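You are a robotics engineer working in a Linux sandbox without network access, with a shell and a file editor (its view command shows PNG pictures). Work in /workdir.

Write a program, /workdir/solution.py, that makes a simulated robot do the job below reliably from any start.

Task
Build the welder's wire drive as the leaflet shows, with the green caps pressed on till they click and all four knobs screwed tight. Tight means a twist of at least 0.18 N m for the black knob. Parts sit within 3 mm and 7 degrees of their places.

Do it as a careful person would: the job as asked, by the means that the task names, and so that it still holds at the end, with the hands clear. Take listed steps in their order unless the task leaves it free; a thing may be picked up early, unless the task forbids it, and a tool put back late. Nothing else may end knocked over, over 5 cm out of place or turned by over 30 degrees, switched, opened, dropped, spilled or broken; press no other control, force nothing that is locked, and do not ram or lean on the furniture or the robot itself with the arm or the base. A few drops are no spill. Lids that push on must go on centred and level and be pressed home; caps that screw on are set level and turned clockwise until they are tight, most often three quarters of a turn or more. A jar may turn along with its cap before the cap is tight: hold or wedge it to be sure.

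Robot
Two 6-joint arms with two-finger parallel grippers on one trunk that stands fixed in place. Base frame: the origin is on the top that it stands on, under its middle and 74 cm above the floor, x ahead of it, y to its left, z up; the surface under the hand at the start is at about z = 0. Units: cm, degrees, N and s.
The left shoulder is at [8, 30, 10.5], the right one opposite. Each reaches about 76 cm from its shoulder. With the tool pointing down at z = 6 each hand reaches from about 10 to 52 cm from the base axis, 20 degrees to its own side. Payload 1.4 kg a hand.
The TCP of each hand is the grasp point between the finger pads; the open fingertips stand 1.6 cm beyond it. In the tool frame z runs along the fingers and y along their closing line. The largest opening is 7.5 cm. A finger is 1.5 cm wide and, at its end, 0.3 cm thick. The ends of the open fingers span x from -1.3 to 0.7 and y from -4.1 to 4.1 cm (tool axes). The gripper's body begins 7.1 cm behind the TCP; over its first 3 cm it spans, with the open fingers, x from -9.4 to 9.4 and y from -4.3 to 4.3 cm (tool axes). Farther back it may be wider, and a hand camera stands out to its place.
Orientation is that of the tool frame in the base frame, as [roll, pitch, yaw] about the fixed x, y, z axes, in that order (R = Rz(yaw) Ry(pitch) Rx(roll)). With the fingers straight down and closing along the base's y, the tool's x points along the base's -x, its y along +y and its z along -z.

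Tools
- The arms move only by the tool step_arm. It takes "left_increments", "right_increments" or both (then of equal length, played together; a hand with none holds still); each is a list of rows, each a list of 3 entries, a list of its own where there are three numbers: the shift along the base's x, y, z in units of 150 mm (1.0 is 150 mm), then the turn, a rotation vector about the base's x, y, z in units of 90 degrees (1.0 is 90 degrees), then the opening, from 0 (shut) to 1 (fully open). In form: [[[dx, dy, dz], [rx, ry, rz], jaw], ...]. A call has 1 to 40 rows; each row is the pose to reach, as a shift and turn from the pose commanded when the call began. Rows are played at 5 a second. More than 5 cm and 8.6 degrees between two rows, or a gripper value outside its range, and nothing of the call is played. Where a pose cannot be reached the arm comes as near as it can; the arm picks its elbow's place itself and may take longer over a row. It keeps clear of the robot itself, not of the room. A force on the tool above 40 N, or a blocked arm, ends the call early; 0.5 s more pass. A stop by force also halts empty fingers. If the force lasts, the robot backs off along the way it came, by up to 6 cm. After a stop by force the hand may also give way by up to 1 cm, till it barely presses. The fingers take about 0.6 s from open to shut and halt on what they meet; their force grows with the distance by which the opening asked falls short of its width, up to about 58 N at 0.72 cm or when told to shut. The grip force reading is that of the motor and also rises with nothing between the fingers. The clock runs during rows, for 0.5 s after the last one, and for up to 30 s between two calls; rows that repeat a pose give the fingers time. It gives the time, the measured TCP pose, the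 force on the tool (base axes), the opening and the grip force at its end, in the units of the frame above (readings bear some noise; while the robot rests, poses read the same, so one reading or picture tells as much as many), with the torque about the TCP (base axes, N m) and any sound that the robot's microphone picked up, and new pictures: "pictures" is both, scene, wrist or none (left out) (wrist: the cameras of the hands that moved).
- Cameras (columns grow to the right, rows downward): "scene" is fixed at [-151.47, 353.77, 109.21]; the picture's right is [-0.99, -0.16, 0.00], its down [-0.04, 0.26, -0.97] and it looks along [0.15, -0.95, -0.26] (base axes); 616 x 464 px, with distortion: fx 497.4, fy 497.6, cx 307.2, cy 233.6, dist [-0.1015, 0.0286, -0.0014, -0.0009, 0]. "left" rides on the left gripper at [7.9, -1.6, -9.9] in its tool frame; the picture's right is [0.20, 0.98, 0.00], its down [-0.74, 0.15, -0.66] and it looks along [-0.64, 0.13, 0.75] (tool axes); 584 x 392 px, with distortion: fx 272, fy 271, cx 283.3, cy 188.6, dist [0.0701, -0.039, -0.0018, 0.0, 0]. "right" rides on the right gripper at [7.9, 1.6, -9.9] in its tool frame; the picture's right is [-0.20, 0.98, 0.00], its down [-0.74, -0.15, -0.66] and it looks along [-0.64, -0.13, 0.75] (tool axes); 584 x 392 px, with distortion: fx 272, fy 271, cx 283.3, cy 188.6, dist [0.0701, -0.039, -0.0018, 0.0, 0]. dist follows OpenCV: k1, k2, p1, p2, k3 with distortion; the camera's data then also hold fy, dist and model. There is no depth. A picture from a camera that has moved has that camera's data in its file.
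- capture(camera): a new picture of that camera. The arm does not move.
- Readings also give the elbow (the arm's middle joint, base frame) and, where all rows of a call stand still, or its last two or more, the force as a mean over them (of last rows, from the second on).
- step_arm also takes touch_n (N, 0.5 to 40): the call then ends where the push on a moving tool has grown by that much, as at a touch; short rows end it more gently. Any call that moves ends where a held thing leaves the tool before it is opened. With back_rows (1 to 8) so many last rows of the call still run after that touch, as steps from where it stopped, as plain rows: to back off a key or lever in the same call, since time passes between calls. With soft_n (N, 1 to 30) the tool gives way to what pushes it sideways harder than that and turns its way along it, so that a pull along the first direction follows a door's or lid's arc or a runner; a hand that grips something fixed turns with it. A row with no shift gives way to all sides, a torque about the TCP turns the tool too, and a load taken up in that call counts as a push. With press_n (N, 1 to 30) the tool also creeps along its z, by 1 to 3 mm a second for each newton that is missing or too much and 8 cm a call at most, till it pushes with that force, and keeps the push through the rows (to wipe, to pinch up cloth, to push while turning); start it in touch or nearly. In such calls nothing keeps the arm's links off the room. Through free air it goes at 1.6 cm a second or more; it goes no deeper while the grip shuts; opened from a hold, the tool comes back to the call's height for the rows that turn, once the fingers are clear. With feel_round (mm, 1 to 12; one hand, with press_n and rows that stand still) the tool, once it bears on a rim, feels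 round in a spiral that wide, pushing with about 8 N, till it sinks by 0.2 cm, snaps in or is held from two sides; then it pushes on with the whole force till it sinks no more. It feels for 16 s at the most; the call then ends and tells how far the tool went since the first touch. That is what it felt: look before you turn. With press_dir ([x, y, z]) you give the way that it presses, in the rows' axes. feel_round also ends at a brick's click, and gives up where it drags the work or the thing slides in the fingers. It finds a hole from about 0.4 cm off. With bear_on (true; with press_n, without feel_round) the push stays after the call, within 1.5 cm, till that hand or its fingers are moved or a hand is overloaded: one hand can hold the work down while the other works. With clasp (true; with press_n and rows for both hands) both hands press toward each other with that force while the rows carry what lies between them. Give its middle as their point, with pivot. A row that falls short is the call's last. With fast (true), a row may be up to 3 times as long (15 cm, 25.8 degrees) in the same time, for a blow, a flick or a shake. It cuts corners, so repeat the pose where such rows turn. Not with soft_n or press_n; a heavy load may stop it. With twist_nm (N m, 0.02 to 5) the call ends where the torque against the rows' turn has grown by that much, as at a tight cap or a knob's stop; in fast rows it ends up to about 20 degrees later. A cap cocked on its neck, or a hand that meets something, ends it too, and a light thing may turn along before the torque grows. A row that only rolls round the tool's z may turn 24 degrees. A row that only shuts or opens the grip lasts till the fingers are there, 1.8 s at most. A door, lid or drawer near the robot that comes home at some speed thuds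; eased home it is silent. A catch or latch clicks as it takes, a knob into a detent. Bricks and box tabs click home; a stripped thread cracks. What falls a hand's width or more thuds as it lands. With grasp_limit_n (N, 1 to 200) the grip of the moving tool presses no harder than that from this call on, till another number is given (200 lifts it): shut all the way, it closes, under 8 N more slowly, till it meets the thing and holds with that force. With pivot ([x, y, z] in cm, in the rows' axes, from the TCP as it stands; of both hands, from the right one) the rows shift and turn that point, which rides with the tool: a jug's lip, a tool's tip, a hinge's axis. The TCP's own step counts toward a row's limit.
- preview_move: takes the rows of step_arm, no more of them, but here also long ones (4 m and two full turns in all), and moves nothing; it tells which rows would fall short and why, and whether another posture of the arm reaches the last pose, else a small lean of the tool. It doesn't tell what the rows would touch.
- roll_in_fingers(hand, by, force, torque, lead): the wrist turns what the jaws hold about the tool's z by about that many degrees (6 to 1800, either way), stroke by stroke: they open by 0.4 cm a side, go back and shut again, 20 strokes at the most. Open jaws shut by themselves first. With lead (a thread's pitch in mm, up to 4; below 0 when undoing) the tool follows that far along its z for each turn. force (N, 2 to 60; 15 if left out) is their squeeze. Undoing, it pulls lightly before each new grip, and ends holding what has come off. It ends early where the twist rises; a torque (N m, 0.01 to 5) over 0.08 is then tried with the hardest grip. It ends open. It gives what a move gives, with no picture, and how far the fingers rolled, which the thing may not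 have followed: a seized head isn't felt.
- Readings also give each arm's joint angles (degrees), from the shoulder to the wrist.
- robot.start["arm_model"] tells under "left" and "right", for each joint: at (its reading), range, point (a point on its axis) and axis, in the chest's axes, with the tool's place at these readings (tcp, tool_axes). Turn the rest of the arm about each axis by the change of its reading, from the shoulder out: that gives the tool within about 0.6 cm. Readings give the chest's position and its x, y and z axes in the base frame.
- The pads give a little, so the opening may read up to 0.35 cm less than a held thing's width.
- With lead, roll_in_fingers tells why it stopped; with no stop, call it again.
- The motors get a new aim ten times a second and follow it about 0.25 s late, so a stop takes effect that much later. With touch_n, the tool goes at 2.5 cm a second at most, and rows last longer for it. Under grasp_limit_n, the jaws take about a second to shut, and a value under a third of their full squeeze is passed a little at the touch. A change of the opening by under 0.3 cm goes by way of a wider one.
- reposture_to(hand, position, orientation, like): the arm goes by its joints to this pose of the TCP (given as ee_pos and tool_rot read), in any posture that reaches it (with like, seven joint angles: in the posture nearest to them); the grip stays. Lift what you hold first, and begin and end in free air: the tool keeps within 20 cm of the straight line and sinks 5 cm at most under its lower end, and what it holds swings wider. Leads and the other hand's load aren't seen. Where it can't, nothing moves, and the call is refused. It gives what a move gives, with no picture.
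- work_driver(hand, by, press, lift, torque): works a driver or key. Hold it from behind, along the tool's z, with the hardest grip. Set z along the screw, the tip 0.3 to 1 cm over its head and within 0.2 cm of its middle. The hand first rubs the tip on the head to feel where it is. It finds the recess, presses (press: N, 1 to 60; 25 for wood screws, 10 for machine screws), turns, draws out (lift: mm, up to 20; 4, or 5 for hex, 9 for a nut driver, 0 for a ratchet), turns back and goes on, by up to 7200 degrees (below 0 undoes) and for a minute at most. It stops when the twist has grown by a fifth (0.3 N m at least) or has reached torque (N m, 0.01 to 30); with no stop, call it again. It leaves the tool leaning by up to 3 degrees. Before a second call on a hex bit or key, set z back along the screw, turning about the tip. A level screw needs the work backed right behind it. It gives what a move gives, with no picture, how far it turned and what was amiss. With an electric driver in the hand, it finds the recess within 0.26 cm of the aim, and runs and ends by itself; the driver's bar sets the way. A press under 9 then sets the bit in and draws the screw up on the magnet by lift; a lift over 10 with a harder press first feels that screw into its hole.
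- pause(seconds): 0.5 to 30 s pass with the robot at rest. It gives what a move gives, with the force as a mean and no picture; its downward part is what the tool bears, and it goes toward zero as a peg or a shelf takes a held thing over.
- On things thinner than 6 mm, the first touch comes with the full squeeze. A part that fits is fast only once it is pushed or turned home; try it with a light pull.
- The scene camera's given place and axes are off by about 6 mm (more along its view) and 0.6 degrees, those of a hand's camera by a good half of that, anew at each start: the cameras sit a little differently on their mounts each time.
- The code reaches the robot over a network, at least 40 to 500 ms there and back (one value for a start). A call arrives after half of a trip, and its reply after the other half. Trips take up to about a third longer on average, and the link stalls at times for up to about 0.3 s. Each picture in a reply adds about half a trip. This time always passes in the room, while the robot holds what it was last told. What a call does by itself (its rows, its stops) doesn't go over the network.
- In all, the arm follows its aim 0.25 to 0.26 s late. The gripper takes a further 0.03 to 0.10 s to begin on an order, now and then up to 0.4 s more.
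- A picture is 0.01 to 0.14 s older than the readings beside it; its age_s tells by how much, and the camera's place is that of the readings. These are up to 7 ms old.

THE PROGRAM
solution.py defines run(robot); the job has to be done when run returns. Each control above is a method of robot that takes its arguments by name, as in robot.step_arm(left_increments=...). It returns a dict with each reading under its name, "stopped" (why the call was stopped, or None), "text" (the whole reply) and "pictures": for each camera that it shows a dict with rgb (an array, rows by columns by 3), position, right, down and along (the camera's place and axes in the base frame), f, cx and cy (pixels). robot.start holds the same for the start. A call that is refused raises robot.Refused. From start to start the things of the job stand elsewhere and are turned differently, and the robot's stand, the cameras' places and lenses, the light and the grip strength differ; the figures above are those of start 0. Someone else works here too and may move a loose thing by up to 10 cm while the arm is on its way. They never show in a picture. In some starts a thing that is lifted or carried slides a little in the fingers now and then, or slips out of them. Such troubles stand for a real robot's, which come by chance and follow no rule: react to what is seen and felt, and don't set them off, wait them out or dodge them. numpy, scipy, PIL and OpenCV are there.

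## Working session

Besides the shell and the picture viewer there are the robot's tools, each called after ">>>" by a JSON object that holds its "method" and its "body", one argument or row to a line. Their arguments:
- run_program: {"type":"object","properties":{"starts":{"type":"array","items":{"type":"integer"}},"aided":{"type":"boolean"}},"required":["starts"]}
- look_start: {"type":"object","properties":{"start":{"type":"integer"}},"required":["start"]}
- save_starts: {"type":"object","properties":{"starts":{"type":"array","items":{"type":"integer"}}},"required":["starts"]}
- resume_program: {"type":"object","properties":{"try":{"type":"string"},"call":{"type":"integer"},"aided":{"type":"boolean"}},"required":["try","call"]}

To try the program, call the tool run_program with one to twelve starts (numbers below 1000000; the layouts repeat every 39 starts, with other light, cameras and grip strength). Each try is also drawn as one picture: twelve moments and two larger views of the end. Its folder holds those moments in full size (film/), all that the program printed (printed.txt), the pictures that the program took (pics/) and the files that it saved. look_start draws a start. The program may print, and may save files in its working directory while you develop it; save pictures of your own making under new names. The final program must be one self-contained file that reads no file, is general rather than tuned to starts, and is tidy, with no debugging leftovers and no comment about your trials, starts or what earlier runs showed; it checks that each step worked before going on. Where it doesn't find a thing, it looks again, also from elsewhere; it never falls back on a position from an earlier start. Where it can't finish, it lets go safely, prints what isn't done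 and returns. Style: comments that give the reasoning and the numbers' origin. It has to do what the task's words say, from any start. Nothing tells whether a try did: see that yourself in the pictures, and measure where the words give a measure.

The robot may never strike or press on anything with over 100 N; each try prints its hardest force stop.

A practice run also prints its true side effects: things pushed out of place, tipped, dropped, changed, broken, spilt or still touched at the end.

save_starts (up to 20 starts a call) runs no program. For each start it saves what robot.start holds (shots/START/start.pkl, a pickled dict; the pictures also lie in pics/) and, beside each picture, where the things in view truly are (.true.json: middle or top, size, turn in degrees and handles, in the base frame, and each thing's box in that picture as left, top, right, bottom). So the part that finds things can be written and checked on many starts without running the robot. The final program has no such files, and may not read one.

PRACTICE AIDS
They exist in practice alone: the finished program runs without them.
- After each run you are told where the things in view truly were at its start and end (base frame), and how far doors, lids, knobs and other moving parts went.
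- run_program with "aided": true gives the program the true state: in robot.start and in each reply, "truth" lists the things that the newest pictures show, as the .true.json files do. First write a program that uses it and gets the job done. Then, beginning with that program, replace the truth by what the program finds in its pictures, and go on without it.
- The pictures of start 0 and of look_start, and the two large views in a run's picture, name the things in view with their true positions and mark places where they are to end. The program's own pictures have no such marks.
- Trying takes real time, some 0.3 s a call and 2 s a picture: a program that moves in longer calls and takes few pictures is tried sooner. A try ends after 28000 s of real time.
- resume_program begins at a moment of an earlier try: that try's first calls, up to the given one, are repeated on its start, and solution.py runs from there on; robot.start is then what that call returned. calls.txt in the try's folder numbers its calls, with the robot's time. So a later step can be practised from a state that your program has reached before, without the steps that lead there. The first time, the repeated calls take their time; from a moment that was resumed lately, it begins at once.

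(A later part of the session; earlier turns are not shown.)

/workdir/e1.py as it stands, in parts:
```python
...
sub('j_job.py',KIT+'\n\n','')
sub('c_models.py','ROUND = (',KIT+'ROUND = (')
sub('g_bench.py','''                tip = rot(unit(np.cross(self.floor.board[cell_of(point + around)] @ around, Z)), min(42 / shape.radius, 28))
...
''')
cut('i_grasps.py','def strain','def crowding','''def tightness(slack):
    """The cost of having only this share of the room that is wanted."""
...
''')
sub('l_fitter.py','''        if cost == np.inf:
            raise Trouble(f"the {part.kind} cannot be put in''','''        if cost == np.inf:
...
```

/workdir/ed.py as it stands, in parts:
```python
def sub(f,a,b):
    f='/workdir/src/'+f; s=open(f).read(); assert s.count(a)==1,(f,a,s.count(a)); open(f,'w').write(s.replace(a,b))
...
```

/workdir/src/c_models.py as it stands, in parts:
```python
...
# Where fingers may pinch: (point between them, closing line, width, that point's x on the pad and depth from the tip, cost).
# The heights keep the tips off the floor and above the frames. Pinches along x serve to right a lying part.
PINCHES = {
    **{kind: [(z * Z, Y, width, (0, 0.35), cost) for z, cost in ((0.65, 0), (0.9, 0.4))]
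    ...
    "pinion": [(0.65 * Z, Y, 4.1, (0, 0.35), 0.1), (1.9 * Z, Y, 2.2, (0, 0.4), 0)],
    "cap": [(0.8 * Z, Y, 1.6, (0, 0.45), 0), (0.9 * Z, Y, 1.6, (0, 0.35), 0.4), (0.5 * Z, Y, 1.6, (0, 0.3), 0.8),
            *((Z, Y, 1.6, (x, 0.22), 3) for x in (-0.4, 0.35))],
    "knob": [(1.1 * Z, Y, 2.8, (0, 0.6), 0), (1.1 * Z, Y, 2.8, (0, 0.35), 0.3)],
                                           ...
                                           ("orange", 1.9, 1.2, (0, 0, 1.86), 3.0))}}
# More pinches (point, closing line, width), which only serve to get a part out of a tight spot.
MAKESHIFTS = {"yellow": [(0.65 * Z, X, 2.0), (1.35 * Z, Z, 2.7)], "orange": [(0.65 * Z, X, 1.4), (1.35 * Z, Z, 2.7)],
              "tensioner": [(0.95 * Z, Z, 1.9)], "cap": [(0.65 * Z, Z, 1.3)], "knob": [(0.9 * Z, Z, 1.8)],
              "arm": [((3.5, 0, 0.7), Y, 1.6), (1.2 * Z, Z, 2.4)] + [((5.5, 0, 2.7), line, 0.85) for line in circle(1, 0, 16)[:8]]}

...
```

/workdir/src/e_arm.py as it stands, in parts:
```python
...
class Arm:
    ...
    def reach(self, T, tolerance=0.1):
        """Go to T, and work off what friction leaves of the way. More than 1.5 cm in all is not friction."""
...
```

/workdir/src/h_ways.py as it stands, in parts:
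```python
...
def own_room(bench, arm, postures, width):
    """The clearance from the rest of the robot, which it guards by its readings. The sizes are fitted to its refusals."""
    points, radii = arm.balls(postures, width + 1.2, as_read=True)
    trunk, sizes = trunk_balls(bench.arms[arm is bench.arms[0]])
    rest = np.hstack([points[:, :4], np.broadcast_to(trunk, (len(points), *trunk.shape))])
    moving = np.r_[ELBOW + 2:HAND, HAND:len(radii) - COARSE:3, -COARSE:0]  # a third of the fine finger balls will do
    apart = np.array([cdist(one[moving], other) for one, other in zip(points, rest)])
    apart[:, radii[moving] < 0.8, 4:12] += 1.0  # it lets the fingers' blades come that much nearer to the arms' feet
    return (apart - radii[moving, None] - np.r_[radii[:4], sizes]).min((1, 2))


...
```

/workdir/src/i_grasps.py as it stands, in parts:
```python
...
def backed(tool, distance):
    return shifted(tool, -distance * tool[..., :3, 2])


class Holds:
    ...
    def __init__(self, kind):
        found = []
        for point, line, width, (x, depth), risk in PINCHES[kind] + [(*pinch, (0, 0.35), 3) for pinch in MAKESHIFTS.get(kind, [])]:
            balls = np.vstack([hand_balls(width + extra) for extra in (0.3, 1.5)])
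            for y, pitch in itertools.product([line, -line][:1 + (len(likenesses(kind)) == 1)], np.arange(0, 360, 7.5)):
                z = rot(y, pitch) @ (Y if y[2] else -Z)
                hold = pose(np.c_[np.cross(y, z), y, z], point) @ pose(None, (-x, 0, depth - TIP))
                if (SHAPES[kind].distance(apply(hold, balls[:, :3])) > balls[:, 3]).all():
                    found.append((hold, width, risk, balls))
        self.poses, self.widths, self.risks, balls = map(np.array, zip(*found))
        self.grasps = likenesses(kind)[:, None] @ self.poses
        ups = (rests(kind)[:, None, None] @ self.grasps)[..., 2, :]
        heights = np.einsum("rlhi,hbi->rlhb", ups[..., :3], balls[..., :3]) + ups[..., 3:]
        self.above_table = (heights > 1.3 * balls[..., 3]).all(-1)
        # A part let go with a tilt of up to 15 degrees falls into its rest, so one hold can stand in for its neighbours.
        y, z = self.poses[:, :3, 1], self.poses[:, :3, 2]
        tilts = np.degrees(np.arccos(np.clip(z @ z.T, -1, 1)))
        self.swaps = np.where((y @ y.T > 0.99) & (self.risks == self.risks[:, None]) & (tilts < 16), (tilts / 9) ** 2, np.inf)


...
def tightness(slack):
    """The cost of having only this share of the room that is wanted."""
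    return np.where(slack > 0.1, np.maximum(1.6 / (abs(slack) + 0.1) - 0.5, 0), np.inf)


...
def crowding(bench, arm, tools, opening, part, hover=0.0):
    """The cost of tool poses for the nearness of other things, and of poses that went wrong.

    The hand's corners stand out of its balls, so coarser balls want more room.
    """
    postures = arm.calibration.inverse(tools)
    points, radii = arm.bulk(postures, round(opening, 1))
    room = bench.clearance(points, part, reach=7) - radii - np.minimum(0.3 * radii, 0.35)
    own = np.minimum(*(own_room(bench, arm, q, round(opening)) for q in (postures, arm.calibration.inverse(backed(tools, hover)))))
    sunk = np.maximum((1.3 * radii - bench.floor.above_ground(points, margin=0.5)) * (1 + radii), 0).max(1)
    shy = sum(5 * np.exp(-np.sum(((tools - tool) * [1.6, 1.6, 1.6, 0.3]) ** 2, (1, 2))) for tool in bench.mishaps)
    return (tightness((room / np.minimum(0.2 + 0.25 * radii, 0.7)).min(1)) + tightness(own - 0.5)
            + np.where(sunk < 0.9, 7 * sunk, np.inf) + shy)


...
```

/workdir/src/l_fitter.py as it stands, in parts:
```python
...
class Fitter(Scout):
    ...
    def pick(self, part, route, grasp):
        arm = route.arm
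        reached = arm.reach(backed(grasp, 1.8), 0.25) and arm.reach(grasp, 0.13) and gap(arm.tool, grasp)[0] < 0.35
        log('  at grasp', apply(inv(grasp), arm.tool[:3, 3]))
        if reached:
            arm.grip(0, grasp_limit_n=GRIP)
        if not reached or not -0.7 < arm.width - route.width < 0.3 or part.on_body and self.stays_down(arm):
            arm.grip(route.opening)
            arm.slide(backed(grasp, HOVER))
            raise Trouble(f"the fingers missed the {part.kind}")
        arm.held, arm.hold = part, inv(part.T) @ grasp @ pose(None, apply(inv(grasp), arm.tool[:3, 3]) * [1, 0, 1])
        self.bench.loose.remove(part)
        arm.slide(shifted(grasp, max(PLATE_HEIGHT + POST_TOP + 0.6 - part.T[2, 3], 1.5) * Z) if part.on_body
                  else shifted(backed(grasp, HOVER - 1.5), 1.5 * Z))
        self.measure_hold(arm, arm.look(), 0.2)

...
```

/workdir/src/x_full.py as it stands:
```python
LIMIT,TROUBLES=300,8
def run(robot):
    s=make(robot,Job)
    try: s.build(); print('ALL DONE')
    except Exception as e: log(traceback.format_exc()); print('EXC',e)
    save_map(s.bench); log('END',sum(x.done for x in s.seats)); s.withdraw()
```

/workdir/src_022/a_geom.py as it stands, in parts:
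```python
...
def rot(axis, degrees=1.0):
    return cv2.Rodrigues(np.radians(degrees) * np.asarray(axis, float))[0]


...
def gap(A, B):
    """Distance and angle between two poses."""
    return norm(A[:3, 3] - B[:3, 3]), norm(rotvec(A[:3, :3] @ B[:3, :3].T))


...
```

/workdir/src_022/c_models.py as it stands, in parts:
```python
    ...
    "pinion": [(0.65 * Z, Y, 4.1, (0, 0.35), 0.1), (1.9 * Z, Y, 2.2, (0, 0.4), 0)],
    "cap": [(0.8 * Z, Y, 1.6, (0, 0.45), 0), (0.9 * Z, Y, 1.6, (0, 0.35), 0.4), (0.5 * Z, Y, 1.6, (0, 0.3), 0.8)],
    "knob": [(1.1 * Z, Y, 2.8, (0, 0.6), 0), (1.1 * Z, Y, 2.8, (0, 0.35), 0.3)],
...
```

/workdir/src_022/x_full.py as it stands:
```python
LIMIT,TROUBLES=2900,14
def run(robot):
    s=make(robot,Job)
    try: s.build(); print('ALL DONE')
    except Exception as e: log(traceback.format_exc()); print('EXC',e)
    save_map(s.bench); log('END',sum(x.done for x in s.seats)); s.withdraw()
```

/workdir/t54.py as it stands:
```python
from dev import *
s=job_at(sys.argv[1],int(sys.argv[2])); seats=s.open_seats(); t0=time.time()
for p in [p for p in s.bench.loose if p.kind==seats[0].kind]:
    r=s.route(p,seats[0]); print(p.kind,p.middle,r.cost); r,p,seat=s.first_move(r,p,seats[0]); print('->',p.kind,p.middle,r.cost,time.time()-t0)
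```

```bash
cd /workdir && python - <<'E'
from ed import *
sub('c_models.py',"""(0.5 * Z, Y, 1.6, (0, 0.3), 0.8),
            *((Z, Y, 1.6, (x, 0.22), 3) for x in (-0.4, 0.35))],""","""(0.5 * Z, Y, 1.6, (0, 0.3), 0.8)],""")
sub('c_models.py',"""              "tensioner": [(0.95 * Z, Z, 1.9)], "cap": [(0.65 * Z, Z, 1.3)], "knob": [(0.9 * Z, Z, 1.8)],
""","""              "tensioner": [(0.95 * Z, Z, 1.9)], "knob": [(0.9 * Z, Z, 1.8)],
              "cap": [(0.65 * Z, Z, 1.3)] + [(0.85 * Z, rot(X, tilt) @ Y, 1.8) for tilt in (-24, -12, 12, 24)],
""")
sub('i_grasps.py',"z = rot(y, pitch) @ (Y if y[2] else -Z)","z = rot(y, pitch) @ (np.cross(y, X) if y[2] else -Z)")
E
python t57.py | tail -28;  python t54.py 022_start50 427
```

```text
[-15.   5. 146.  61.  99. -32.] lean 39 [ 0.1  1.8  1.9  1.1 29.2] 1.1 3.0 [ 4.11  0.69 -0.46]
[-19.  -4. 147.  61.  98. -36.] lean 32 [-0.1  1.5  1.7  1.1 28.8] 0.9 3.0 [ 4.11  0.69 -0.46]
[-30.  -1. 145.  61.  96. -33.] lean 32 [-0.1  1.4  2.4  1.2 30.8] 0.9 3.0 [ 4.11  0.69 -0.46]
[-29.  20. 138.  65.  95. -38.] lean 50 [-0.2  1.6  3.   3.1 30.4] 0.9 3.0 [ 4.11  0.69 -0.46]
[-17.  18. 141.  64.  97. -40.] lean 50 [-0.2  1.8  2.4  2.3 29.3] 0.9 3.0 [ 4.11  0.69 -0.46]
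[-27.   7. 143.  62.  97. -29.] lean 39 [ 0.1  1.7  2.6  0.8 30.5] 0.8 3.0 [ 4.11  0.69 -0.46]
[ -4.  16. 144.  63.  99. -41.] lean 50 [-0.2  1.9  1.6  1.4 26. ] 0.8 3.0 [ 4.11  0.69 -0.46]
[-41.  21. 136.  66.  92. -36.] lean 50 [-0.2  1.3  3.6  2.9 30.6] 0.8 3.0 [ 4.11  0.69 -0.46]
[-21.  11. 143.  63.  96. -43.] lean 44 [-0.3  1.5  2.3  2.2 29.9] 0.7 3.0 [ 4.11  0.69 -0.46]
[ -9.   8. 146.  63.  98. -45.] lean 44 [-0.3  1.6  1.6  1.4 26.8] 0.8 3.0 [ 4.11  0.69 -0.46]
[ -2.   2. 149.  61. 101. -34.] lean 39 [ 0.   1.9  1.1  0.7 26.5] 0.8 3.0 [ 4.11  0.69 -0.46]
[-12.  14. 144.  62. 101. -28.] lean 46 [ 0.2  2.1  2.   0.7 28.9] 0.7 3.0 [ 4.11  0.69 -0.46]

[-19.  -4. 147.  61.  98. -36.] lean 32 [-0.1  1.5  1.7  1.1 28.8] 0.9 3.0 [ 0.17  1.2  -1.56] room -3.2@7 sunk 0.1
[-30.  -1. 145.  61.  96. -33.] lean 32 [-0.1  1.4  2.4  1.2 30.8] 0.9 3.0 [-0.1   0.75 -1.61] room -2.9@7 sunk 0.1
[-35. -10. 147.  61.  94. -37.] lean 25 [-0.4  1.   2.2  1.3 28.5] 0.6 3.0 [-0.01  0.46 -1.29] room -1.1@7 sunk 0.0
[-14.   1. 147.  63.  96. -50.] lean 38 [-0.4  1.2  1.6  1.2 27.6] 0.6 3.0 [ 0.12  1.46 -1.78] room -3.8@7 sunk 0.4
[-45.  -8. 145.  61.  92. -33.] lean 25 [-0.4  0.9  2.8  0.7 29.9] 0.6 3.0 [-0.39  0.09 -1.33] room 0.1@84 sunk 0.0
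[-26.   4. 144.  63.  94. -48.] lean 38 [-0.5  1.1  2.3  2.1 30.4] 0.5 3.0 [-0.11  1.   -1.83] room -4.2@7 sunk 0.4
[-38.   5. 142.  64.  91. -45.] lean 38 [-0.5  0.9  2.8  2.8 30.9] 0.5 3.0 [-0.41  0.61 -1.87] room -2.6@7 sunk 0.4
[-21.  -6. 147.  64.  94. -56.] lean 32 [-0.7  0.9  1.7  0.8 28.5] 0.3 3.0 [ 0.25  1.14 -1.53] room -2.9@7 sunk 0.3
[-49.   7. 140.  64.  89. -42.] lean 38 [-0.7  0.7  3.3  3.1 31.2] 0.4 3.0 [-0.78  0.31 -1.9 ] room -1.3@7 sunk 0.4
[-32.  -3. 145.  64.  92. -53.] lean 32 [-0.7  0.7  2.3  1.7 30.4] 0.3 3.0 [-0.03  0.68 -1.58] room -2.2@7 sunk 0.3
[ 15. -14. 155.  61. 108.  -8.] lean 32 [ 0.7  2.4  0.  -2.7 23.9] -2.7 3.0 [ 0.35  2.67 -1.33] room -1.2@7 sunk 0.1
[ 15. -26. 156.  63. 107. -11.] lean 25 [ 0.7  2.2 -0.4 -2.7 23.8] -2.7 3.0 [ 0.59  2.7  -0.93] room 0.2@11 sunk 0.0
[ 31. -18. 158.  62. 108.  -7.] lean 32 [ 0.7  1.5 -0.9 -2.9 21.3] -2.9 3.0 [ 0.15  3.34 -1.32] room -0.1@19 sunk 0.1
[ 30. -31. 159.  66. 107. -10.] lean 25 [ 0.6  1.7 -1.4 -3.3 21.3] -3.3 3.0 [ 0.36  3.44 -0.92] room -0.1@19 sunk 0.0
[ 0.62 -0.84  0.07  6.77 -0.27  2.27] [0.   0.03 0.1  0.14 0.86 0.  ]
cap [ 14.07 -37.14   0.67] inf
-> cap [ 14.07 -37.14   0.67] inf 4.520799398422241
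```

```bash
cd /workdir && python - <<'E'
from ed import *
sub('i_grasps.py',"+ tightness(own - 0.5)\n","+ 2 * tightness(own - 0.1) ** 2\n")
E
python t54.py 022_start50 427;  ./mk.sh src/x_full.py
```

```text
cap [ 14.07 -37.14   0.67] 30.916056371965578
-> cap [ 14.07 -37.14   0.67] 30.916056371965578 3.6693382263183594
```

>>> {"method": "resume_program", "body": {
  "try": "022_start50",
  "call": 427,
  "aided": true
}}

```text
start 50: the program ran to its end; ended at 801 s after 26 calls; force stops 0; side effects: none; picture: runs/026_start50/film.png
truly, at the start (base frame, cm): white drive gear middle [30.3, 7.0, 0.6], turned 93.0 degrees; grooved steel roller middle [38.4, -14.6, 1.5], turned 119.0 degrees; blue pressure arm middle [39.2, 3.8, 2.2], turned 79.0 degrees; white drive gear middle [9.6, -55.0, 0.6], turned 56.0 degrees; blue pressure arm middle [47.6, -51.2, 2.6], turned -173.0 degrees; brass pinion middle [24.1, -4.6, 2.1], turned 87.0 degrees; black knob middle [52.2, -2.1, 0.9], turned -42.0 degrees; black knob middle [41.9, -61.5, 1.8], turned -52.0 degrees; wire drive body middle [33.5, -35.0, 4.9], turned -90.0 degrees; contact tip box middle [53.5, 20.0, 1.4], turned -90.0 degrees; orange spatter blanket middle [24.5, 38.9, 2.3], its own corners [[22.6, 40.0, 0.1], [19.7, 25.6, 2.7], [24.0, 37.9, 6.7], [31.9, 54.5, 0.6]], 24% lying open; leaflet middle [62.5, -35.0, 13.3], turned -90.0 degrees; drive parts board middle [34.5, -10.0, 0.5], turned -90.0 degrees; gas nozzle box middle [61.5, 20.0, 1.8], turned -90.0 degrees; blanket weight middle [32.4, 58.5, 2.3], turned -90.0 degrees; drive roller box middle [69.5, 20.0, 1.6], turned -90.0 degrees
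truly, at the end (base frame, cm): wire drive body middle [33.5, -35.0, 4.9], turned -90.0 degrees; leaflet middle [62.5, -35.0, 13.3], turned -90.0 degrees; orange spatter blanket middle [24.5, 38.9, 2.3], its own corners [[22.6, 40.0, 0.1], [19.7, 25.6, 2.7], [24.0, 37.9, 6.7], [31.9, 54.5, 0.6]], 24% lying open; drive parts board middle [34.5, -10.0, 0.5], turned -90.0 degrees
EXC dev limit
```

```bash
cd /workdir && ls runs | tail -3; grep -v STATE runs/$(ls runs | tail -1)/log.txt | cut -c1-220  | head -60
```

```text
024_start50
025_start50
026_start50
0 702s c1 SURVEY ['right'] ['cap'] 5 0
1 712s c7    >> None | right hand out of reach, approached as far as the arm can: row 16 (row 16: the arm would meet the robot's body; short by 0.4 cm and 3.0 degrees)
1 712s c7 TROUBLE the right arm was stopped on its way: None
2 722s c15    >> None | right hand out of reach, approached as far as the arm can: row 2 (row 2: the arm would meet the robot's body; short by 0.6 cm and 3.0 degrees)
2 722s c15 TROUBLE the right arm was stopped on its way: None
4 731s c23 approach cap [ 13.95 -37.14   0.67] 0 right cost 40.7 lean 19 score 5.6 [0.12 1.21] True TRUE [-0.05  0.05  0.03] tilt 0 yaw 16.0
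5 733s c23    >> None | right hand out of reach, approached as far as the arm can: row 1 (row 1: the arm would meet the robot's body; short by 0.6 cm and 0.0 degrees)
5 733s c23   at grasp [-0.17  0.27 -4.37]
7 734s c23    >> None | right hand out of reach, approached as far as the arm can: row 1 (row 1: the arm would meet the robot's body; short by 0.4 cm and 1.0 degrees)
7 734s c23 TROUBLE the fingers missed the cap
7 734s c23 search cap
11 747s c30 approach cap [ 13.96 -37.11   0.66] 0 right cost 30.8 lean 19 score 7.6 [0.42 0.15] True TRUE [-0.05  0.03  0.04] tilt 0 yaw 16.0
12 749s c30    >> None | right hand out of reach, approached as far as the arm can: row 2 (row 2: the arm would meet the robot's body; short by 1.2 cm and 0.0 degrees)
12 749s c30   at grasp [-0.27 -0.07 -4.04]
14 751s c30    >> None | right hand out of reach, approached as far as the arm can: row 1 (row 1: the arm would meet the robot's body; short by 0.5 cm and 0.0 degrees)
14 751s c30 TROUBLE the fingers missed the cap
15 758s c35    >> None | right hand out of reach, approached as far as the arm can: row 2 (row 2: the arm would meet the robot's body; short by 0.5 cm and 6.0 degrees)
15 758s c35 TROUBLE the right arm was stopped on its way: None
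16 766s c43    >> None | right hand out of reach, approached as far as the arm can: row 2 (row 2: the arm would meet the robot's body; short by 0.7 cm and 7.0 degrees)
16 766s c43 TROUBLE the right arm was stopped on its way: None
16 766s c43 search cap
19 778s c48    >> None | right hand out of reach, approached as far as the arm can: row 11 (row 11: the arm would meet the robot's body; short by 0.5 cm and 2.0 degrees)
19 778s c48 TROUBLE the right arm was stopped on its way: None
21 786s c55 approach cap [ 13.96 -37.18   0.68] 0 right cost 61.3 lean 19 score 7.6 [0.15 0.46] True TRUE [-0.06  0.09  0.02] tilt 0 yaw 16.0
22 788s c55    >> None | right hand out of reach, approached as far as the arm can: row 2 (row 2: the arm would meet the robot's body; short by 1.1 cm and 0.0 degrees)
22 788s c55   at grasp [-0.37  0.09 -3.8 ]
24 790s c55    >> None | right hand out of reach, approached as far as the arm can: row 1 (row 1: the arm would meet the robot's body; short by 0.8 cm and 1.0 degrees)
24 790s c55 TROUBLE the fingers missed the cap
25 797s c60    >> None | right hand out of reach, approached as far as the arm can: row 2 (row 2: the arm would meet the robot's body; short by 0.7 cm and 7.0 degrees)
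25 797s c60 TROUBLE the right arm was stopped on its way: None
25 797s c60 Traceback (most recent call last):
  File "solution.py", line 2222, in run
    try: s.build(); print('ALL DONE')
         ~~~~~~~^^
  File "solution.py", line 2119, in build
    save_state(self)
    ~~~~~~~~~~^^^^^^
  File "solution.py", line 2198, in save_state
    b=s.bench; parts=b.loose+b.built; SPY.pace()
                                      ~~~~~~~~^^
  File "solution.py", line 2174, in pace
    if s.last['time']-s.r.start['time']>LIMIT or open('log.txt').read().count('TROUBLE')>TROUBLES: raise RuntimeError('dev limit')
                                                                                                   ^^^^^^^^^^^^^^^^^^^^^^^^^^^^^^^
RuntimeError: dev limit

25 797s c60 END 14
```

```bash
cd /workdir && python - <<'E'
from ed import *
sub('i_grasps.py',"+ 2 * tightness(own - 0.1) ** 2\n","+ tightness(own - 0.5)\n")
sub('h_ways.py',"+= 1.0  # it lets the fingers' blades come that much nearer to the arms' feet","+= 1.4  # it lets the fingers' blades come about that much nearer to the arms' feet")
sub('c_models.py',"""(0.5 * Z, Y, 1.6, (0, 0.3), 0.8)],""","""(0.5 * Z, Y, 1.6, (0, 0.3), 0.8),
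            *((0.85 * Z, rot(X, tilt) @ Y, 1.8, (0.3, 0.35), 3) for tilt in range(-24, 25, 12))],""")
sub('c_models.py',"""              "tensioner": [(0.95 * Z, Z, 1.9)], "knob": [(0.9 * Z, Z, 1.8)],
              "cap": [(0.65 * Z, Z, 1.3)] + [(0.85 * Z, rot(X, tilt) @ Y, 1.8) for tilt in (-24, -12, 12, 24)],
""","""              "tensioner": [(0.95 * Z, Z, 1.9)], "cap": [(0.65 * Z, Z, 1.3)], "knob": [(0.9 * Z, Z, 1.8)],
""")
sub('c_models.py',"""Pinches along x serve to right a lying part.
""","""Pinches along x serve to right a lying part, and those
# that cost 3 only to get a part out of a tight spot.
""")
sub('c_models.py',"""# More pinches (point, closing line, width), which only serve to get a part out of a tight spot.""","""# More pinches of that last sort: (point, closing line, width).""")
sub('l_fitter.py',"""        reached = arm.reach(backed(grasp, 1.8), 0.25) and arm.reach(grasp, 0.13) and gap(arm.tool, grasp)[0] < 0.35
""","""        if arm.reach(backed(grasp, 1.8), 0.25):
            arm.reach(grasp, 0.13)
        reached = gap(arm.tool, grasp)[0] < 0.35
""")
E
python t57.py | tail -15 | head -10; python t54.py 022_start50 427;  ./mk.sh src/x_full.py
```

```text
[-18.  -3. 147.  61.  97. -35.] lean 32 [ 0.2  1.7  1.9  1.4 28.9] 1.4 3.0 [ 0.43  1.32 -1.72] room -3.3@7 sunk 0.3
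[-30.  -0. 145.  61.  95. -33.] lean 32 [ 0.2  1.6  2.6  1.1 30.8] 1.1 3.0 [ 0.17  0.8  -1.77] room -3.1@7 sunk 0.3
[-41.   2. 143.  61.  93. -29.] lean 32 [ 0.1  1.4  3.3  0.6 31.2] 0.6 3.0 [-0.18  0.35 -1.81] room -1.6@7 sunk 0.3
[-23. -12. 148.  61.  95. -40.] lean 25 [-0.   1.4  1.8  0.6 27.2] 0.6 3.0 [ 0.59  1.03 -1.36] room -2.0@7 sunk 0.2
[-34.  -9. 146.  61.  93. -37.] lean 25 [-0.   1.3  2.4  1.4 28.7] 1.4 3.0 [ 0.29  0.5  -1.41] room -1.3@7 sunk 0.2
[-14.   2. 146.  63.  95. -49.] lean 38 [-0.1  1.5  1.7  1.3 27.6] 1.3 3.0 [ 0.33  1.67 -1.93] room -4.0@7 sunk 0.5
[-45.  -7. 145.  61.  91. -33.] lean 25 [-0.1  1.1  3.   0.6 30.1] 0.6 3.0 [-0.1   0.06 -1.45] room -0.2@84 sunk 0.2
[-26.   4. 144.  63.  93. -47.] lean 38 [-0.2  1.3  2.4  2.3 30.4] 1.2 3.0 [ 0.14  1.15 -1.97] room -4.5@7 sunk 0.5
[-37.   6. 142.  63.  91. -44.] lean 38 [-0.2  1.1  3.   3.  30.9] 1.2 3.0 [-0.14  0.69 -2.01] room -2.8@7 sunk 0.5
[-20.  -5. 147.  63.  93. -55.] lean 32 [-0.4  1.1  1.8  0.9 28.4] 0.9 3.0 [ 0.48  1.35 -1.65] room -3.0@7 sunk 0.4
cap [ 14.07 -37.14   0.67] 17.777430452780933
-> cap [ 14.07 -37.14   0.67] 17.777430452780933 3.809955596923828
```

>>> {"method": "resume_program", "body": {
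  "try": "022_start50",
  "call": 427,
  "aided": true
}}

```text
start 50: the program ran to its end; ended at 1082 s after 206 calls; force stops 0; side effects: feed cap b is still touched; picture: runs/027_start50/film.png
truly, at the start (base frame, cm): white drive gear middle [30.3, 7.0, 0.6], turned 93.0 degrees; grooved steel roller middle [38.4, -14.6, 1.5], turned 119.0 degrees; blue pressure arm middle [39.2, 3.8, 2.2], turned 79.0 degrees; white drive gear middle [9.6, -55.0, 0.6], turned 56.0 degrees; blue pressure arm middle [47.6, -51.2, 2.6], turned -173.0 degrees; brass pinion middle [24.1, -4.6, 2.1], turned 87.0 degrees; black knob middle [52.2, -2.1, 0.9], turned -42.0 degrees; black knob middle [41.9, -61.5, 1.8], turned -52.0 degrees; wire drive body middle [33.5, -35.0, 4.9], turned -90.0 degrees; contact tip box middle [53.5, 20.0, 1.4], turned -90.0 degrees; orange spatter blanket middle [24.5, 38.9, 2.3], its own corners [[22.6, 40.0, 0.1], [19.7, 25.6, 2.7], [24.0, 37.9, 6.7], [31.9, 54.5, 0.6]], 24% lying open; leaflet middle [62.5, -35.0, 13.3], turned -90.0 degrees; drive parts board middle [34.5, -10.0, 0.5], turned -90.0 degrees; gas nozzle box middle [61.5, 20.0, 1.8], turned -90.0 degrees; blanket weight middle [32.4, 58.5, 2.3], turned -90.0 degrees; drive roller box middle [69.5, 20.0, 1.6], turned -90.0 degrees
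truly, at the end (base frame, cm): black pressure roller middle [37.2, -30.3, 37.1], turned -45.0 degrees; blue pressure arm middle [37.4, -33.2, 37.1], turned 91.0 degrees; green axle cap middle [36.0, -30.4, 37.7], turned 100.0 degrees; wire drive body middle [33.4, -35.0, 4.9], turned -90.0 degrees; leaflet middle [62.5, -35.0, 13.3], turned -90.0 degrees; orange spatter blanket middle [24.5, 38.9, 2.3], its own corners [[22.6, 40.0, 0.1], [19.7, 25.6, 2.7], [24.0, 37.9, 6.7], [31.9, 54.5, 0.6]], 24% lying open; drive parts board middle [34.5, -10.0, 0.5], turned -90.0 degrees
truly, parts that move: brown carton left bottom flap turns from 90 (shut) to 0 (open) degrees: 0 at the start, 0 to 0 on the way, 0 at the end; brown carton back bottom flap turns from 90 (shut) to 0 (open) degrees: 0 at the start, 0 to 0 on the way, 0 at the end
EXC dev limit
```

```bash
cd /workdir && grep -v STATE runs/$(ls runs | tail -1)/log.txt | cut -c1-200 | grep -v '^ ' | head -50
```

```text
0 702s c1 SURVEY ['right'] ['cap'] 5 0
2 711s c6 approach cap [ 13.91 -37.19   0.68] 0 right cost 17.8 lean 19 score 6.2 [0.17 0.24] True TRUE [-0.01  0.1   0.02] tilt 0 yaw 16.0
3 713s c6    >> None | right hand out of reach, approached as far as the arm can: row 2 (row 2: the arm would meet the robot's body; short by 0.9 cm and 0.0 degrees)
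3 713s c6   at grasp [-0.04 -0.09 -3.84]
5 715s c6 TROUBLE the fingers missed the cap
6 724s c14    >> None | right hand out of reach, approached as far as the arm can: row 3 (row 3: the arm would meet the robot's body; short by 0.5 cm and 7.0 degrees)
6 724s c14 TROUBLE the right arm was stopped on its way: None
8 732s c21 approach cap [ 14.03 -37.18   0.66] 0 right cost 25.9 lean 19 score 11.4 [0.11 0.52] True TRUE [-0.12  0.1   0.04] tilt 0 yaw 16.0
9 734s c21    >> None | right hand out of reach, approached as far as the arm can: row 1 (row 1: the arm would meet the robot's body; short by 0.8 cm and 0.0 degrees)
9 734s c21   at grasp [ 0.02 -0.05 -4.44]
11 736s c21 TROUBLE the fingers missed the cap
11 736s c21 search cap
12 738s c21    >> None | right hand out of reach, approached as far as the arm can: row 2 (row 2: the arm would meet the robot's body; short by 2.0 cm and 5.0 degrees)
14 740s c21 search cap
18 751s c24 approach cap [ 45.92 -72.78   0.97] 0 right cost 9.0 lean 29 score 6.4 [1.11 6.27] False TRUE [-0.09  1.55  0.63] tilt 0 yaw 157.0
20 754s c26 approach cap [ 46.03 -72.2    1.47] 0 right cost 8.1 lean 15 score 10.8 [0.72 6.27] False TRUE [-0.23  0.97  0.13] tilt 0 yaw 157.0
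21 756s c26   at grasp [-0.28  0.06 -3.05]
22 757s c26 TROUBLE the fingers missed the cap
24 761s c27 approach cap [ 44.53 -70.75   1.34] 0 right cost 5.1 lean 22 score 11.8 [2.09 0.01] False TRUE [ 1.22 -0.53  0.26] tilt 0 yaw 157.0
26 764s c27 approach cap [ 47.23 -72.4    0.73] 0 right cost 4.3 lean 15 score 4.8 [3.22 0.19] False TRUE [-1.42  1.21  0.87] tilt 0 yaw 157.0
28 768s c29 approach cap [ 46.5  -72.04   1.46] 0 right cost 11.1 lean 23 score 7.7 [1.09 0.29] False TRUE [-0.7   0.83  0.14] tilt 0 yaw 157.0
30 770s c30 approach cap [ 46.36 -71.87   1.53] 0 right cost 5.1 lean 23 score 10.4 [0.22 0.27] False TRUE [-0.57  0.66  0.07] tilt 0 yaw 157.0
37 780s c30   at grasp [ 0.11 -0.   -0.05]
40 784s c30   hold w 1.51 sup 0.46 0.48 [ 0.08 -0.02 -0.25] [ 0.04 -0.09 -0.02]
40 784s c30 fit_in cost 1.6 lean 22 [-16. -14. 119.  48. 101.  24.]
42 788s c30   hold w 1.51 sup 0.50 0.55 [ 0.04  0.   -0.03] [ 0.01 -0.02 -0.01]
42 788s c30   body sup 0.51 [-0.    0.02  0.  ] [ 0.03 -0.07  0.01]
42 788s c30   part [0.63 0.26 0.94] tilt 2.3 TRUE [-0.09  0.09  0.17] tilt 2 yaw 130.0
42 788s c30   carrier sup 0.60 len 94 [-0.08 -0.1   0.02]
44 791s c30   above [0.06 0.01 1.16]
45 792s c30   down -0.04 [ 0.08 -0.06  0.27] [3.1, -0.1, 1.9]
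46 792s c30   hold w 1.51 sup 0.57 0.61 [ 0.02  0.   -0.03] [ 0.01 -0.02 -0.01]
46 792s c30   body sup 0.52 [-0.04 -0.03  0.02] [-0.08 -0.09 -0.1 ]
46 792s c30   part [-0.06 -0.11  0.27] tilt 0.6 TRUE [-0.04  0.07  0.15] tilt 0 yaw 130.0
46 792s c30   carrier sup 0.59 len 93 [-0.08 -0.15  0.01]
48 794s c30   hold w 1.51 sup 0.51 0.53 [ 0.02  0.   -0.04] [ 0.01 -0.05 -0.02]
48 794s c30   body sup 0.49 [-0.04 -0.03  0.1 ] [ 0.28  0.07 -0.07]
48 794s c30   part [ 0.08 -0.03  1.69] tilt 0.9 TRUE [-0.04  0.07  0.13] tilt 0 yaw 130.0
48 794s c30   carrier sup 0.58 len 153 [-0.08 -0.19  0.01]
49 796s c30   above [-0.04  0.02  1.21]
50 797s c30   down 0.01 [-0.01  0.05  0.09] [0.4, 0.5, 0.5]
51 798s c30    >> None | heard: snap
51 798s c30   down -0.40 [-0.01 -0.03 -0.13] [-1.5, 0.5, -0.5]
52 798s c30   hold w 1.51 sup 0.60 0.63 [ 0.01  0.   -0.02] [ 0.01 -0.03 -0.01]
52 798s c30   body sup 0.53 [-0.03 -0.01  0.02] [ 0.07 -0.06 -0.11]
52 798s c30   part [-0.03  0.01 -0.06] tilt 1.1 TRUE [0.   0.05 0.08] tilt 1 yaw 129.0
52 798s c30   carrier sup 0.54 len 99 [-0.06 -0.15  0.  ]
57 804s c30   body sup 0.47 [-0.01 -0.02  0.  ] [-0.13 -0.03 -0.27]
57 804s c31   carrier sup 0.50 len 220 [-0.06 -0.18  0.  ]
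57 804s c31   RESULT cap sup 0.72 off 0.28 turn 0.7 TRUE [-0.28 -0.19  0.03] tilt 0 yaw 133.0
```

```bash
cd /workdir && grep -v STATE runs/027_start50/log.txt | cut -c1-170 | grep -v '^ ' | sed -n 51,400p | grep -E "approach|TROUBLE|RESULT|>>|pull|carrier|LOST|search" | head -60; cat see.py
```

```text
57 804s c31 TROUBLE the cap does not sit right
59 808s c31 approach cap [ 35.99 -39.35   9.51] 0 right cost 3.7 lean 9 score 10.4 [0.17 1.14] False TRUE [ 0.1   0.   -0.11] tilt 0 yaw 133.0
64 816s c31   pull 0.72 [-0.3, 0.4, -2.0]
69 821s c32   carrier sup 0.46 len 483 [-0.05 -0.13  0.01]
88 860s c32   carrier sup 0.58 len 502 [-0.05 -0.31  0.01]
90 861s c32   carrier sup 0.51 len 505 [-0.09 -0.3   0.01]
119 918s c33   carrier sup 0.58 len 517 [-0.05 -0.3  -0.  ]
121 920s c33   carrier sup 0.52 len 509 [-0.07 -0.29 -0.01]
141 961s c34   carrier sup 0.63 len 517 [-0.03 -0.25 -0.02]
142 963s c34 TROUBLE the cap does not go in
174 1019s c34 TROUBLE the cap cannot be put down
"""see.py run n1 n2 ... : pictures (nearest at/after call n) with overlays; z suffix zooms on the fingertips"""
from dev import *
run=sys.argv[1]; calls,notes=rec(run); ims=[]; zoom=False
for a in sys.argv[2:]:
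    if a=='z': zoom=True; continue
    ns=range(int(a.split('-')[0]),int(a.split('-')[-1])+1) if '-' in a else [next(i for i in range(int(a),len(calls)) if calls[i][0]=='capture')]
    for n in ns:
        if n>=len(calls) or calls[n][0]!='capture': continue
        p=pic_of(calls[n]); N={t:d for _,t,d in notes if isinstance(d,dict) and d.get('n')==n}; items=[]; cam=np.eye(4)
        if 'sight' in N:
            d=N['sight']; cam=d['camera']; B=[(SHAPES[k],T,-.03) for k,T in d['built']]+[(gripper(round(d['w'],1),MIR[d['h']]),cam@inv(d['mount']),0)]
            if d['held'] is not None: items.append((SHAPES[d['seat'][0]],d['held'],B[-1:],(255,0,255))); B.append((SHAPES[d['seat'][0]],d['held'],0))
            else: items.append((SHAPES[d['seat'][0]],d['seat'][1],B,(0,255,255)))
            items.append((BODY,d['body'],B,(0,255,0)))
        elif 'notice' in N:
            d=N['notice']; cam=d['camera']; items=[(SHAPES[x[0]],x[1],[],(255,0,255)) for x in d['loose']]+[(SHAPES[x[0]],x[1],[],(0,255,255)) for x in d['built']]
        elif 'hold' in N:
            d=N['hold']; cam=d['mount']; items=[(SHAPES[d['kind']],d['T'],[(gripper(round(d['w'],1),MIR[d['h']]),np.eye(4),0)],(255,0,255))]
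        if os.environ.get('RAW'): items=[]
        im=draw(View(p,cam),p['rgb'],items,2 if zoom else 1,(170,50,400,270) if zoom else None,.8); cv2.putText(im,str(n),(3,16),0,.6,(0,255,255),2); ims.append(im)
if os.path.exists('pics/m.png'): os.remove('pics/m.png')
mont(ims,'pics/m.png',min(4 if zoom else 3,len(ims)),1,False)
```

```bash
cd /workdir && sed -n 140,260p src/g_bench.py; cat src/f_find.py
```

```text
    def lies(self, view, pixel, kind, on_plate):
        """All ways in which such a part can lie at that pixel: flat, or tipped over the edge of a board."""
        shape = SHAPES[kind]
        for rest in rests(kind):
            height = apply(rest, shape.middle)[2]
            point = self.ground(view, pixel, height, on_plate)
            stands = [pose(None, point - height * Z)]
            if abs(self.floor.board[cell_of(point)] + shape.radius / 2) < shape.radius / 2 + 0.8:
                around = circle(1.5, 0, 8)[:-1]
                edge = unit(np.cross(self.floor.board[cell_of(point + around)] @ around, Z))
                for tip in [rot(edge, min(42 / shape.radius, 28))] + [rot(edge, 38)] * (kind not in ROUND):
                    stands.append(pose(tip, view.at_height(pixel, height + 0.5) - height * tip[:, 2]))
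            step = 360 if kind in ROUND and abs(rest[2, 2]) > 0.9 else 15
            for stand in stands:
                yield from stand @ spins(step, 180 if kind == "orange" and abs(rest[2, 2]) > 0.9 else 360) @ rest

    def measure(self, arm, view, part, but=None, shift=0.2, turn=7.0):
        """Fit a part's edges. Its distance is the most doubtful; it can lean only at a board's edge or on the body."""
        uneven = abs(self.floor.board[cell_of(part.middle)]) < part.shape.radius + 0.8 or part.on_body
        lean = turn if uneven else 1.0
        spin = 10 * part.T[:3, 2] * (part.kind == "knob")
        spread = np.c_[spread_of(shift, (lean, lean, turn)), np.r_[0.3 * unit(part.middle - view.eye), 0, 0, 0], np.r_[0, 0, 0, spin]]
        return view.fit(part.shape, part.T, spread, self.blockers(arm, view, but or part))

    def settle(self, view, part):
        """A part's size gives its distance to 0.35 cm, the ground under it to 0.15. Weigh the two, if it lies flat."""
        rest, middle = rests(part.kind)[part.rest], part.middle
        up, ray = part.T[:3, :3] @ rest[2, :3], middle - view.eye
        bottom = middle[2] - apply(rest, part.shape.middle)[2]
        at_edge = abs(self.floor.board[cell_of(middle)]) < 1
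        above = bottom - (BOARD_HEIGHT * (bottom > BOARD_HEIGHT / 2) if at_edge else self.floor.height(middle))
        if angle(up, Z) < 6 and abs(above) < 0.8:
            part.T = shifted(turned(part.T, swing(up, Z), middle), -0.75 * above * ray / ray[2])

    def identify(self, arm, blob, kinds, known, on_plate):
        """The part that best explains a blob, or None. Silhouettes make a short list; edges decide."""
        view, best = blob.view, []
        guesses = [(*blob.overlap(kind, T), kind, T) for kind in kinds for T in self.lies(view, blob.pixel, kind, on_plate)]
        guesses.sort(key=lambda guess: -guess[0])
        for score, pixel, kind, T in itertools.takewhile(lambda guess: guess[0] > max(0.55, guesses[0][0] - 0.15), guesses):
            part = Part(kind, T, score=score)
            rivals = [other for other in best if other.kind == kind and other.rest == part.rest]
            apart = 0 if kind in ROUND and abs(T[2, 2]) > 0.8 else 25
            if len(rivals) < 2 + 2 * (kind in ("orange", "yellow", "knob")) and all(gap(other.T, T)[1] > apart for other in rivals):
                part.T = shifted(T, view.at_height(pixel, part.middle[2]) - part.middle)
                best.append(part)
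        best += [Part(known.kind, known.T)] if known else []
        for part in best:
            match = self.measure(arm, view, part, known)
            part.T, part.distance = match.T, norm(part.middle - view.eye)
            part.score = blob.odds(part, match)
            if known and part.resembles(known):  # earlier pictures count too, far ones less
                part.score += known.lead * min(part.distance / known.distance, 1) ** 2 * (part.score > -2)
            self.settle(view, part)
        found = max((part for part in best if part.score > 0), key=lambda part: part.score, default=None)
        if found:
            found.lead = min([6, found.score] + [found.score - part.score for part in best if not part.resembles(found)])
        return found

    def notice(self, arm, view, anew=None):
        """Bring the map and the loose parts up to date from a picture. The part `anew` is measured in any case."""
        hidden = view.silhouette(*arm.fingers(view)[:2])
        for part in self.built + [arm.held] * bool(arm.held):
            hidden |= view.silhouette(part.shape, part.T)
        seen = view.colours(grown(hidden, 5))
        plate = view.silhouette(BODY, self.body)
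        on_table = np.where(grown(plate | view.silhouette(HOUSING, self.body), 3) & (seen == GREY), HIDDEN, seen)
        on_body, light = np.where(grown(~plate, 3), on_table, seen), lightness(view, seen)
        self.floor.enter(view, on_table)
        self.digest()
        taken = np.zeros_like(hidden)

        def confirm(family, own):
            """Forget known parts whose place is bare, and pass over those that have been seen better before."""
            for part in [part for part in self.loose if part.kind in family[1] and not part.on_body]:
                area, distance = view.silhouette(part.shape, part.T), norm(part.middle - view.eye)
                shown = view.shows(apply(part.T, part.shape.corners), [(BULK, self.body, 0)]).mean()
                if shown < 0.8 or np.mean(seen[area] != HIDDEN) < 0.7:
                    continue
                if distance < 1.3 * part.distance + 15 and own[grown(area, 3)].mean() < 0.08:
                    self.lose(part)
                elif distance > 0.8 * part.distance and own[area].mean() > 0.45 and part is not anew:
                    taken[grown(area, 2)] = True

        def discover(family, own, thinnest):
            """Find out what the blobs of this mask are."""
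            for pixel, half in thick_points(own):
                bare = np.mean(on_table[painted(view.size, [pixel + circle(2 * half + 6, 0)[:, :2]]) & ~own] <= WOOD)
                on_plate = bare < 0.25 and (abs(apply(inv(self.body), self.ground(view, pixel, 0.8, True))) < PLATE_REACH).all()
                point = self.ground(view, pixel, 0.8, on_plate)
                if (taken[int(pixel[1]), int(pixel[0])] or norm(point - view.eye) > 52
                        or not thinnest < half / view.scale(point) < 3.3 or bare < 0.25 and not on_plate):
                    continue
                known = min((part for part in self.loose if part.kind in family[1]
                             and norm(np.cross(part.middle - point, view.rays(pixel))) < part.shape.radius + 0.7),
                            key=lambda part: norm(part.middle - point), default=None)
                # Grey parts are round, and may touch other grey things in the picture.
                blob = Blob(view, on_body if on_plate else on_table, own, pixel, half * (1.5 if GREY in family[0] else 9), point)
                kinds = [kind for kind in likely_kinds(view, light, family[1], pixel, half)
                         if sum(part.kind == kind for part in self.built) < KIT[kind]]
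                found = self.identify(arm, blob, kinds, known, on_plate)
                if found and all(norm(found.middle - part.middle) > 1.5 for part in self.built):
                    taken[grown(view.silhouette(found.shape, found.T), 2)] = True
                    if known is None:
                        self.loose.append(found)
                    elif found.distance < 1.2 * known.distance or known is anew or norm(found.middle - known.middle) > 1.5:
                        vars(known).update(vars(found), failures=known.failures)

        for family in FAMILIES:
            mask = family_mask(on_table, family) & ~taken
            confirm(family, mask)
            discover(family, mask, 0.35)
        # Black parts stand out from the leaflet and the plate only by being darker, and their undersides mirror the mat.
        black = np.isin(on_body, (GREY, YELLOW, BRASS)) & (light < 0.8) | (on_body <= WOOD) & (light < 0.36)
        discover(FAMILY["knob"], family_mask(np.where(black, GREY, MAT), FAMILY["knob"]) & ~taken, 0.65)
        self.digest()


# ----------------------------------------------------------------------------
# Finding things in a picture: first by colour and silhouette, then exactly by their edges.
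# ----------------------------------------------------------------------------
# The colours of each family of look-alikes, with its kinds.
FAMILIES = (((BLUE,), ("arm",)), ((RED,), ("tensioner",)), ((GREEN,), ("cap",)),
            ((YELLOW, ORANGE, BRASS), ("yellow", "orange", "pinion")), ((GREY,), ("gear", "steel", "roller", "knob")))
FAMILY = {kind: family for family in FAMILIES for kind in family[1]}
COLOURED = {"arm": 2, "tensioner": 1}  # these have bare metal or black after so many solids


class Part:
    """A part at the pose T, last measured from `distance` away."""

    def __init__(self, kind, T, distance=0.0, score=1.0):
        self.kind, self.T, self.distance, self.score = kind, T, distance, score
        self.lead = 0.0  # the log odds against its being something else, or lying otherwise
        self.failures = 0

    def resembles(self, other):
        return self.kind == other.kind and np.less(gap(nearest(self.kind, other.T, self.T), self.T), (2, 40)).all()

    @property
    def shape(self):
        return SHAPES[self.kind]

    @property
    def middle(self):
        return apply(self.T, self.shape.middle)

    @property
    def on_body(self):
        return self.middle[2] > PLATE_HEIGHT - 1

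    @property
    def rest(self):
        return int(np.argmax(rests(self.kind)[:, 2, :3] @ self.T[2, :3]))


def find_body(view, fingers):
    """Search a picture for the plate, a grey oblong with bare table round it, and fit the body there."""
    step = 0.5
    plane = grid(*(np.arange(-50, 50, step) + at for at in view.eye[:2]), [PLATE_HEIGHT])[:, :, 0]
    colours = view.sample(view.colours(grown(view.silhouette(*fingers[:2]), 5)), plane, HIDDEN)
    grey, other = colours == GREY, (colours != GREY) & (colours != HIDDEN)
    evidence = (0.3 * grey - other).astype(np.float32)
    offsets, guesses = grid(*[np.arange(-34, 35) * step] * 2, [0])[:, :, 0], []
    for turn in range(-90, 90, 6):
        outside = (abs(offsets @ rot(Z, turn)) - BODY.solids[0].max(0))[..., :2].max(2)
        template = np.where(outside < 0, 1, -1.0 * (outside < 3)).astype(np.float32)
        _, score, _, (column, row) = cv2.minMaxLoc(cv2.matchTemplate(evidence, template, cv2.TM_CCORR))
        guesses.append((score, turn, plane[row + 34, column + 34]))
    score, turn, middle = max(guesses, key=lambda guess: guess[0])
    if score < 560:  # a whole plate scores 1400; the corner of a larger grey thing gets a third of that
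        return Match(None)
    # The arm's errors mostly misjudge the distance. The oblong fits either way round; the posts do not.
    spread = np.c_[spread_of(0.4, 3), np.r_[0.05 * (middle - view.eye), 0, 0, 0]]
    matches = [view.fit(BODY, pose(rot(Z, turn + half), middle), spread, [fingers]) for half in (0, 180)]
    return view.fit(BODY, max(matches, key=lambda match: match.support).T, spread / 2, [fingers])


def family_mask(colours, family):
    """The pixels of a family's colours, with bores, inserts and highlights filled in."""
    mask = np.isin(colours, family[0])
    if BRASS in family[0]:
        mask |= (colours == WOOD) & (patches(colours == WOOD)[1] < 3000)  # pale brass has the colour of wood
    return grown(opened(mask | (patches(~mask)[1] < 900), 1), 1) & (colours != HIDDEN)


def thick_points(mask):
    """The middles of a mask's blobs with their half thickness in pixels, the thickest first."""
    depth = cv2.distanceTransform(np.pad(mask, 1).astype(np.uint8), cv2.DIST_L2, 5)[1:-1, 1:-1]
    rows, columns = np.nonzero((depth >= cv2.dilate(depth, disc(6))) & (depth > 2.5))
    points = []
    for n in np.argsort(-depth[rows, columns]):
        pixel = np.array([columns[n], rows[n]], float)
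        if all(norm(pixel - other) > 1.5 * half for other, half in points):
            points.append((pixel, depth[rows[n], columns[n]]))
    return points


class Blob:
    """A blob with its surroundings at 8 pixels a cm, to lay silhouettes on."""

    HALF = 64  # pixels; enough for the longest part

    def __init__(self, view, colours, own, pixel, reach, point):
        numbers, _ = patches(own & painted(view.size, [pixel + circle(reach, 0)[:, :2]]))
        members = np.argwhere(numbers == numbers[int(pixel[1]), int(pixel[0])])
        self.pixel, self.size = members.mean(0)[::-1], len(members) ** 0.5
        self.view, self.zoom = view, 8 / view.scale(point)
        layers = np.dstack([own, own | (colours == GREY), colours != HIDDEN]).astype(np.float32)
        warp = np.c_[self.zoom * np.eye(2), self.HALF - self.zoom * self.pixel]
        self.layers = cv2.warpAffine(layers, warp, (2 * self.HALF + 1,) * 2)

    def masks(self, kind, T):
        """The coloured area and the whole silhouette of a part, in a square round the blob's centroid."""
        view, shape = self.view, SHAPES[kind]
        pixels = np.clip((view.project(apply(T, shape.corners)) - self.pixel) * self.zoom, -self.HALF, self.HALF)
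        half = int(abs(pixels).max()) + 6
        polygons = np.split(pixels + half, np.cumsum([len(solid) for solid in shape.solids[:-1]]))
        count, size = COLOURED.get(kind, len(polygons)), (2 * half + 1,) * 2
        coloured, plain = painted(size, polygons[:count]), painted(size, polygons[count:])
        # The plain solids hide the coloured ones if they are on the camera's side.
        in_front = T[:3, 0] @ (view.eye - T[:3, 3]) > 0 and (coloured & ~plain).any()
        return coloured & ~plain if in_front else coloured, coloured | plain

    def overlap(self, kind, T):
        """Overlap over union of a part laid on the blob's centroid, and the pixel that its middle then has."""
        coloured, whole = self.masks(kind, T)
        offset = len(whole) // 2 - np.argwhere(coloured).mean(0)[::-1]
        own, solid, shown = cv2.getRectSubPix(self.layers, whole.shape, tuple(self.HALF + offset)).transpose(2, 0, 1)
        rim = grown(whole, 5) & ~whole
        union = whole.sum() + 2 * own[rim].sum() + 0.7 * (1 - shown[rim]).sum()
        return np.where(coloured, own, solid)[whole].sum() / union, self.pixel + offset / self.zoom

    def odds(self, part, match):
        """The log odds that the blob is this fitted part. The weights are a logistic fit to labelled pictures."""
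        coloured, whole = self.masks(part.kind, part.T)
        own, solid, shown = cv2.getRectSubPix(self.layers, whole.shape, (self.HALF, self.HALF)).transpose(2, 0, 1)
        near = grown(whole, 1)
        filled, spilt = np.where(coloured, own, solid)[whole].mean(), own[grown(whole, 5) & ~near].mean()
        return (16 * (filled - spilt) - 2 * shown[near & ~whole].mean() + match.support * (18.6 + min(match.length / self.size, 14))
                + 3.1 * telltale(self.view, part) + 2 * part.T[2, 2] - 22.4)


def lightness(view, colours):
    """The brightness of each pixel against that of the mat. Wood is a quarter brighter; black things stay under 0.8."""
    levels = (view.rgb[..., 1] / np.where(colours == WOOD, 1.25, 1))[colours <= WOOD]
    return view.rgb.mean(2) / np.median(levels if len(levels) else view.rgb)


def likely_kinds(view, light, kinds, pixel, half):
    """Narrow a family down by the tint within `half` pixels of a blob's middle."""
    inner = painted(view.size, [pixel + circle(0.85 * half, 0)[:, :2]])
    (red, blue), light = np.median(view.ratios[inner], 0), np.median(light[inner])
    if "orange" in kinds:
        return ["orange"] if red > -0.47 * blue else ["yellow", "pinion"]
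    if "knob" in kinds:
        return ["gear"] * int(light > 0.9) + ["steel"] * int(light > 0.55) + ["knob", "roller"] * int(light < 0.95)
    return kinds


def telltale(view, part):
    """Evidence from the end of a part that faces the camera, of about -1 to 1.

    A knob shows its brass thread, which a black roller lacks. A cap shows a dark bore at its lower end only.
    """
    facing = part.T[:3, 2] @ unit(view.eye - part.middle)
    z, sureness = 2 * part.shape.middle[2] * (facing > 0), min(4 * facing ** 2, 1)

    def contrast(image, *radii):
        inner, outer = (np.median(view.sample(image, apply(part.T, circle(radius, z)), 0)) for radius in radii)
        return np.clip((inner - outer) / 0.15 - 1, -sureness, 1)

    if part.kind == "cap":
        bore = contrast(-np.log(view.rgb[..., 1] + 4), 0.2, 0.6)
        return 1.5 * bore if facing < 0 else -2 * max(bore, 0)
    return contrast(view.ratios @ [1, -1], 0.47, 0.85) if part.kind == "knob" else 0
```

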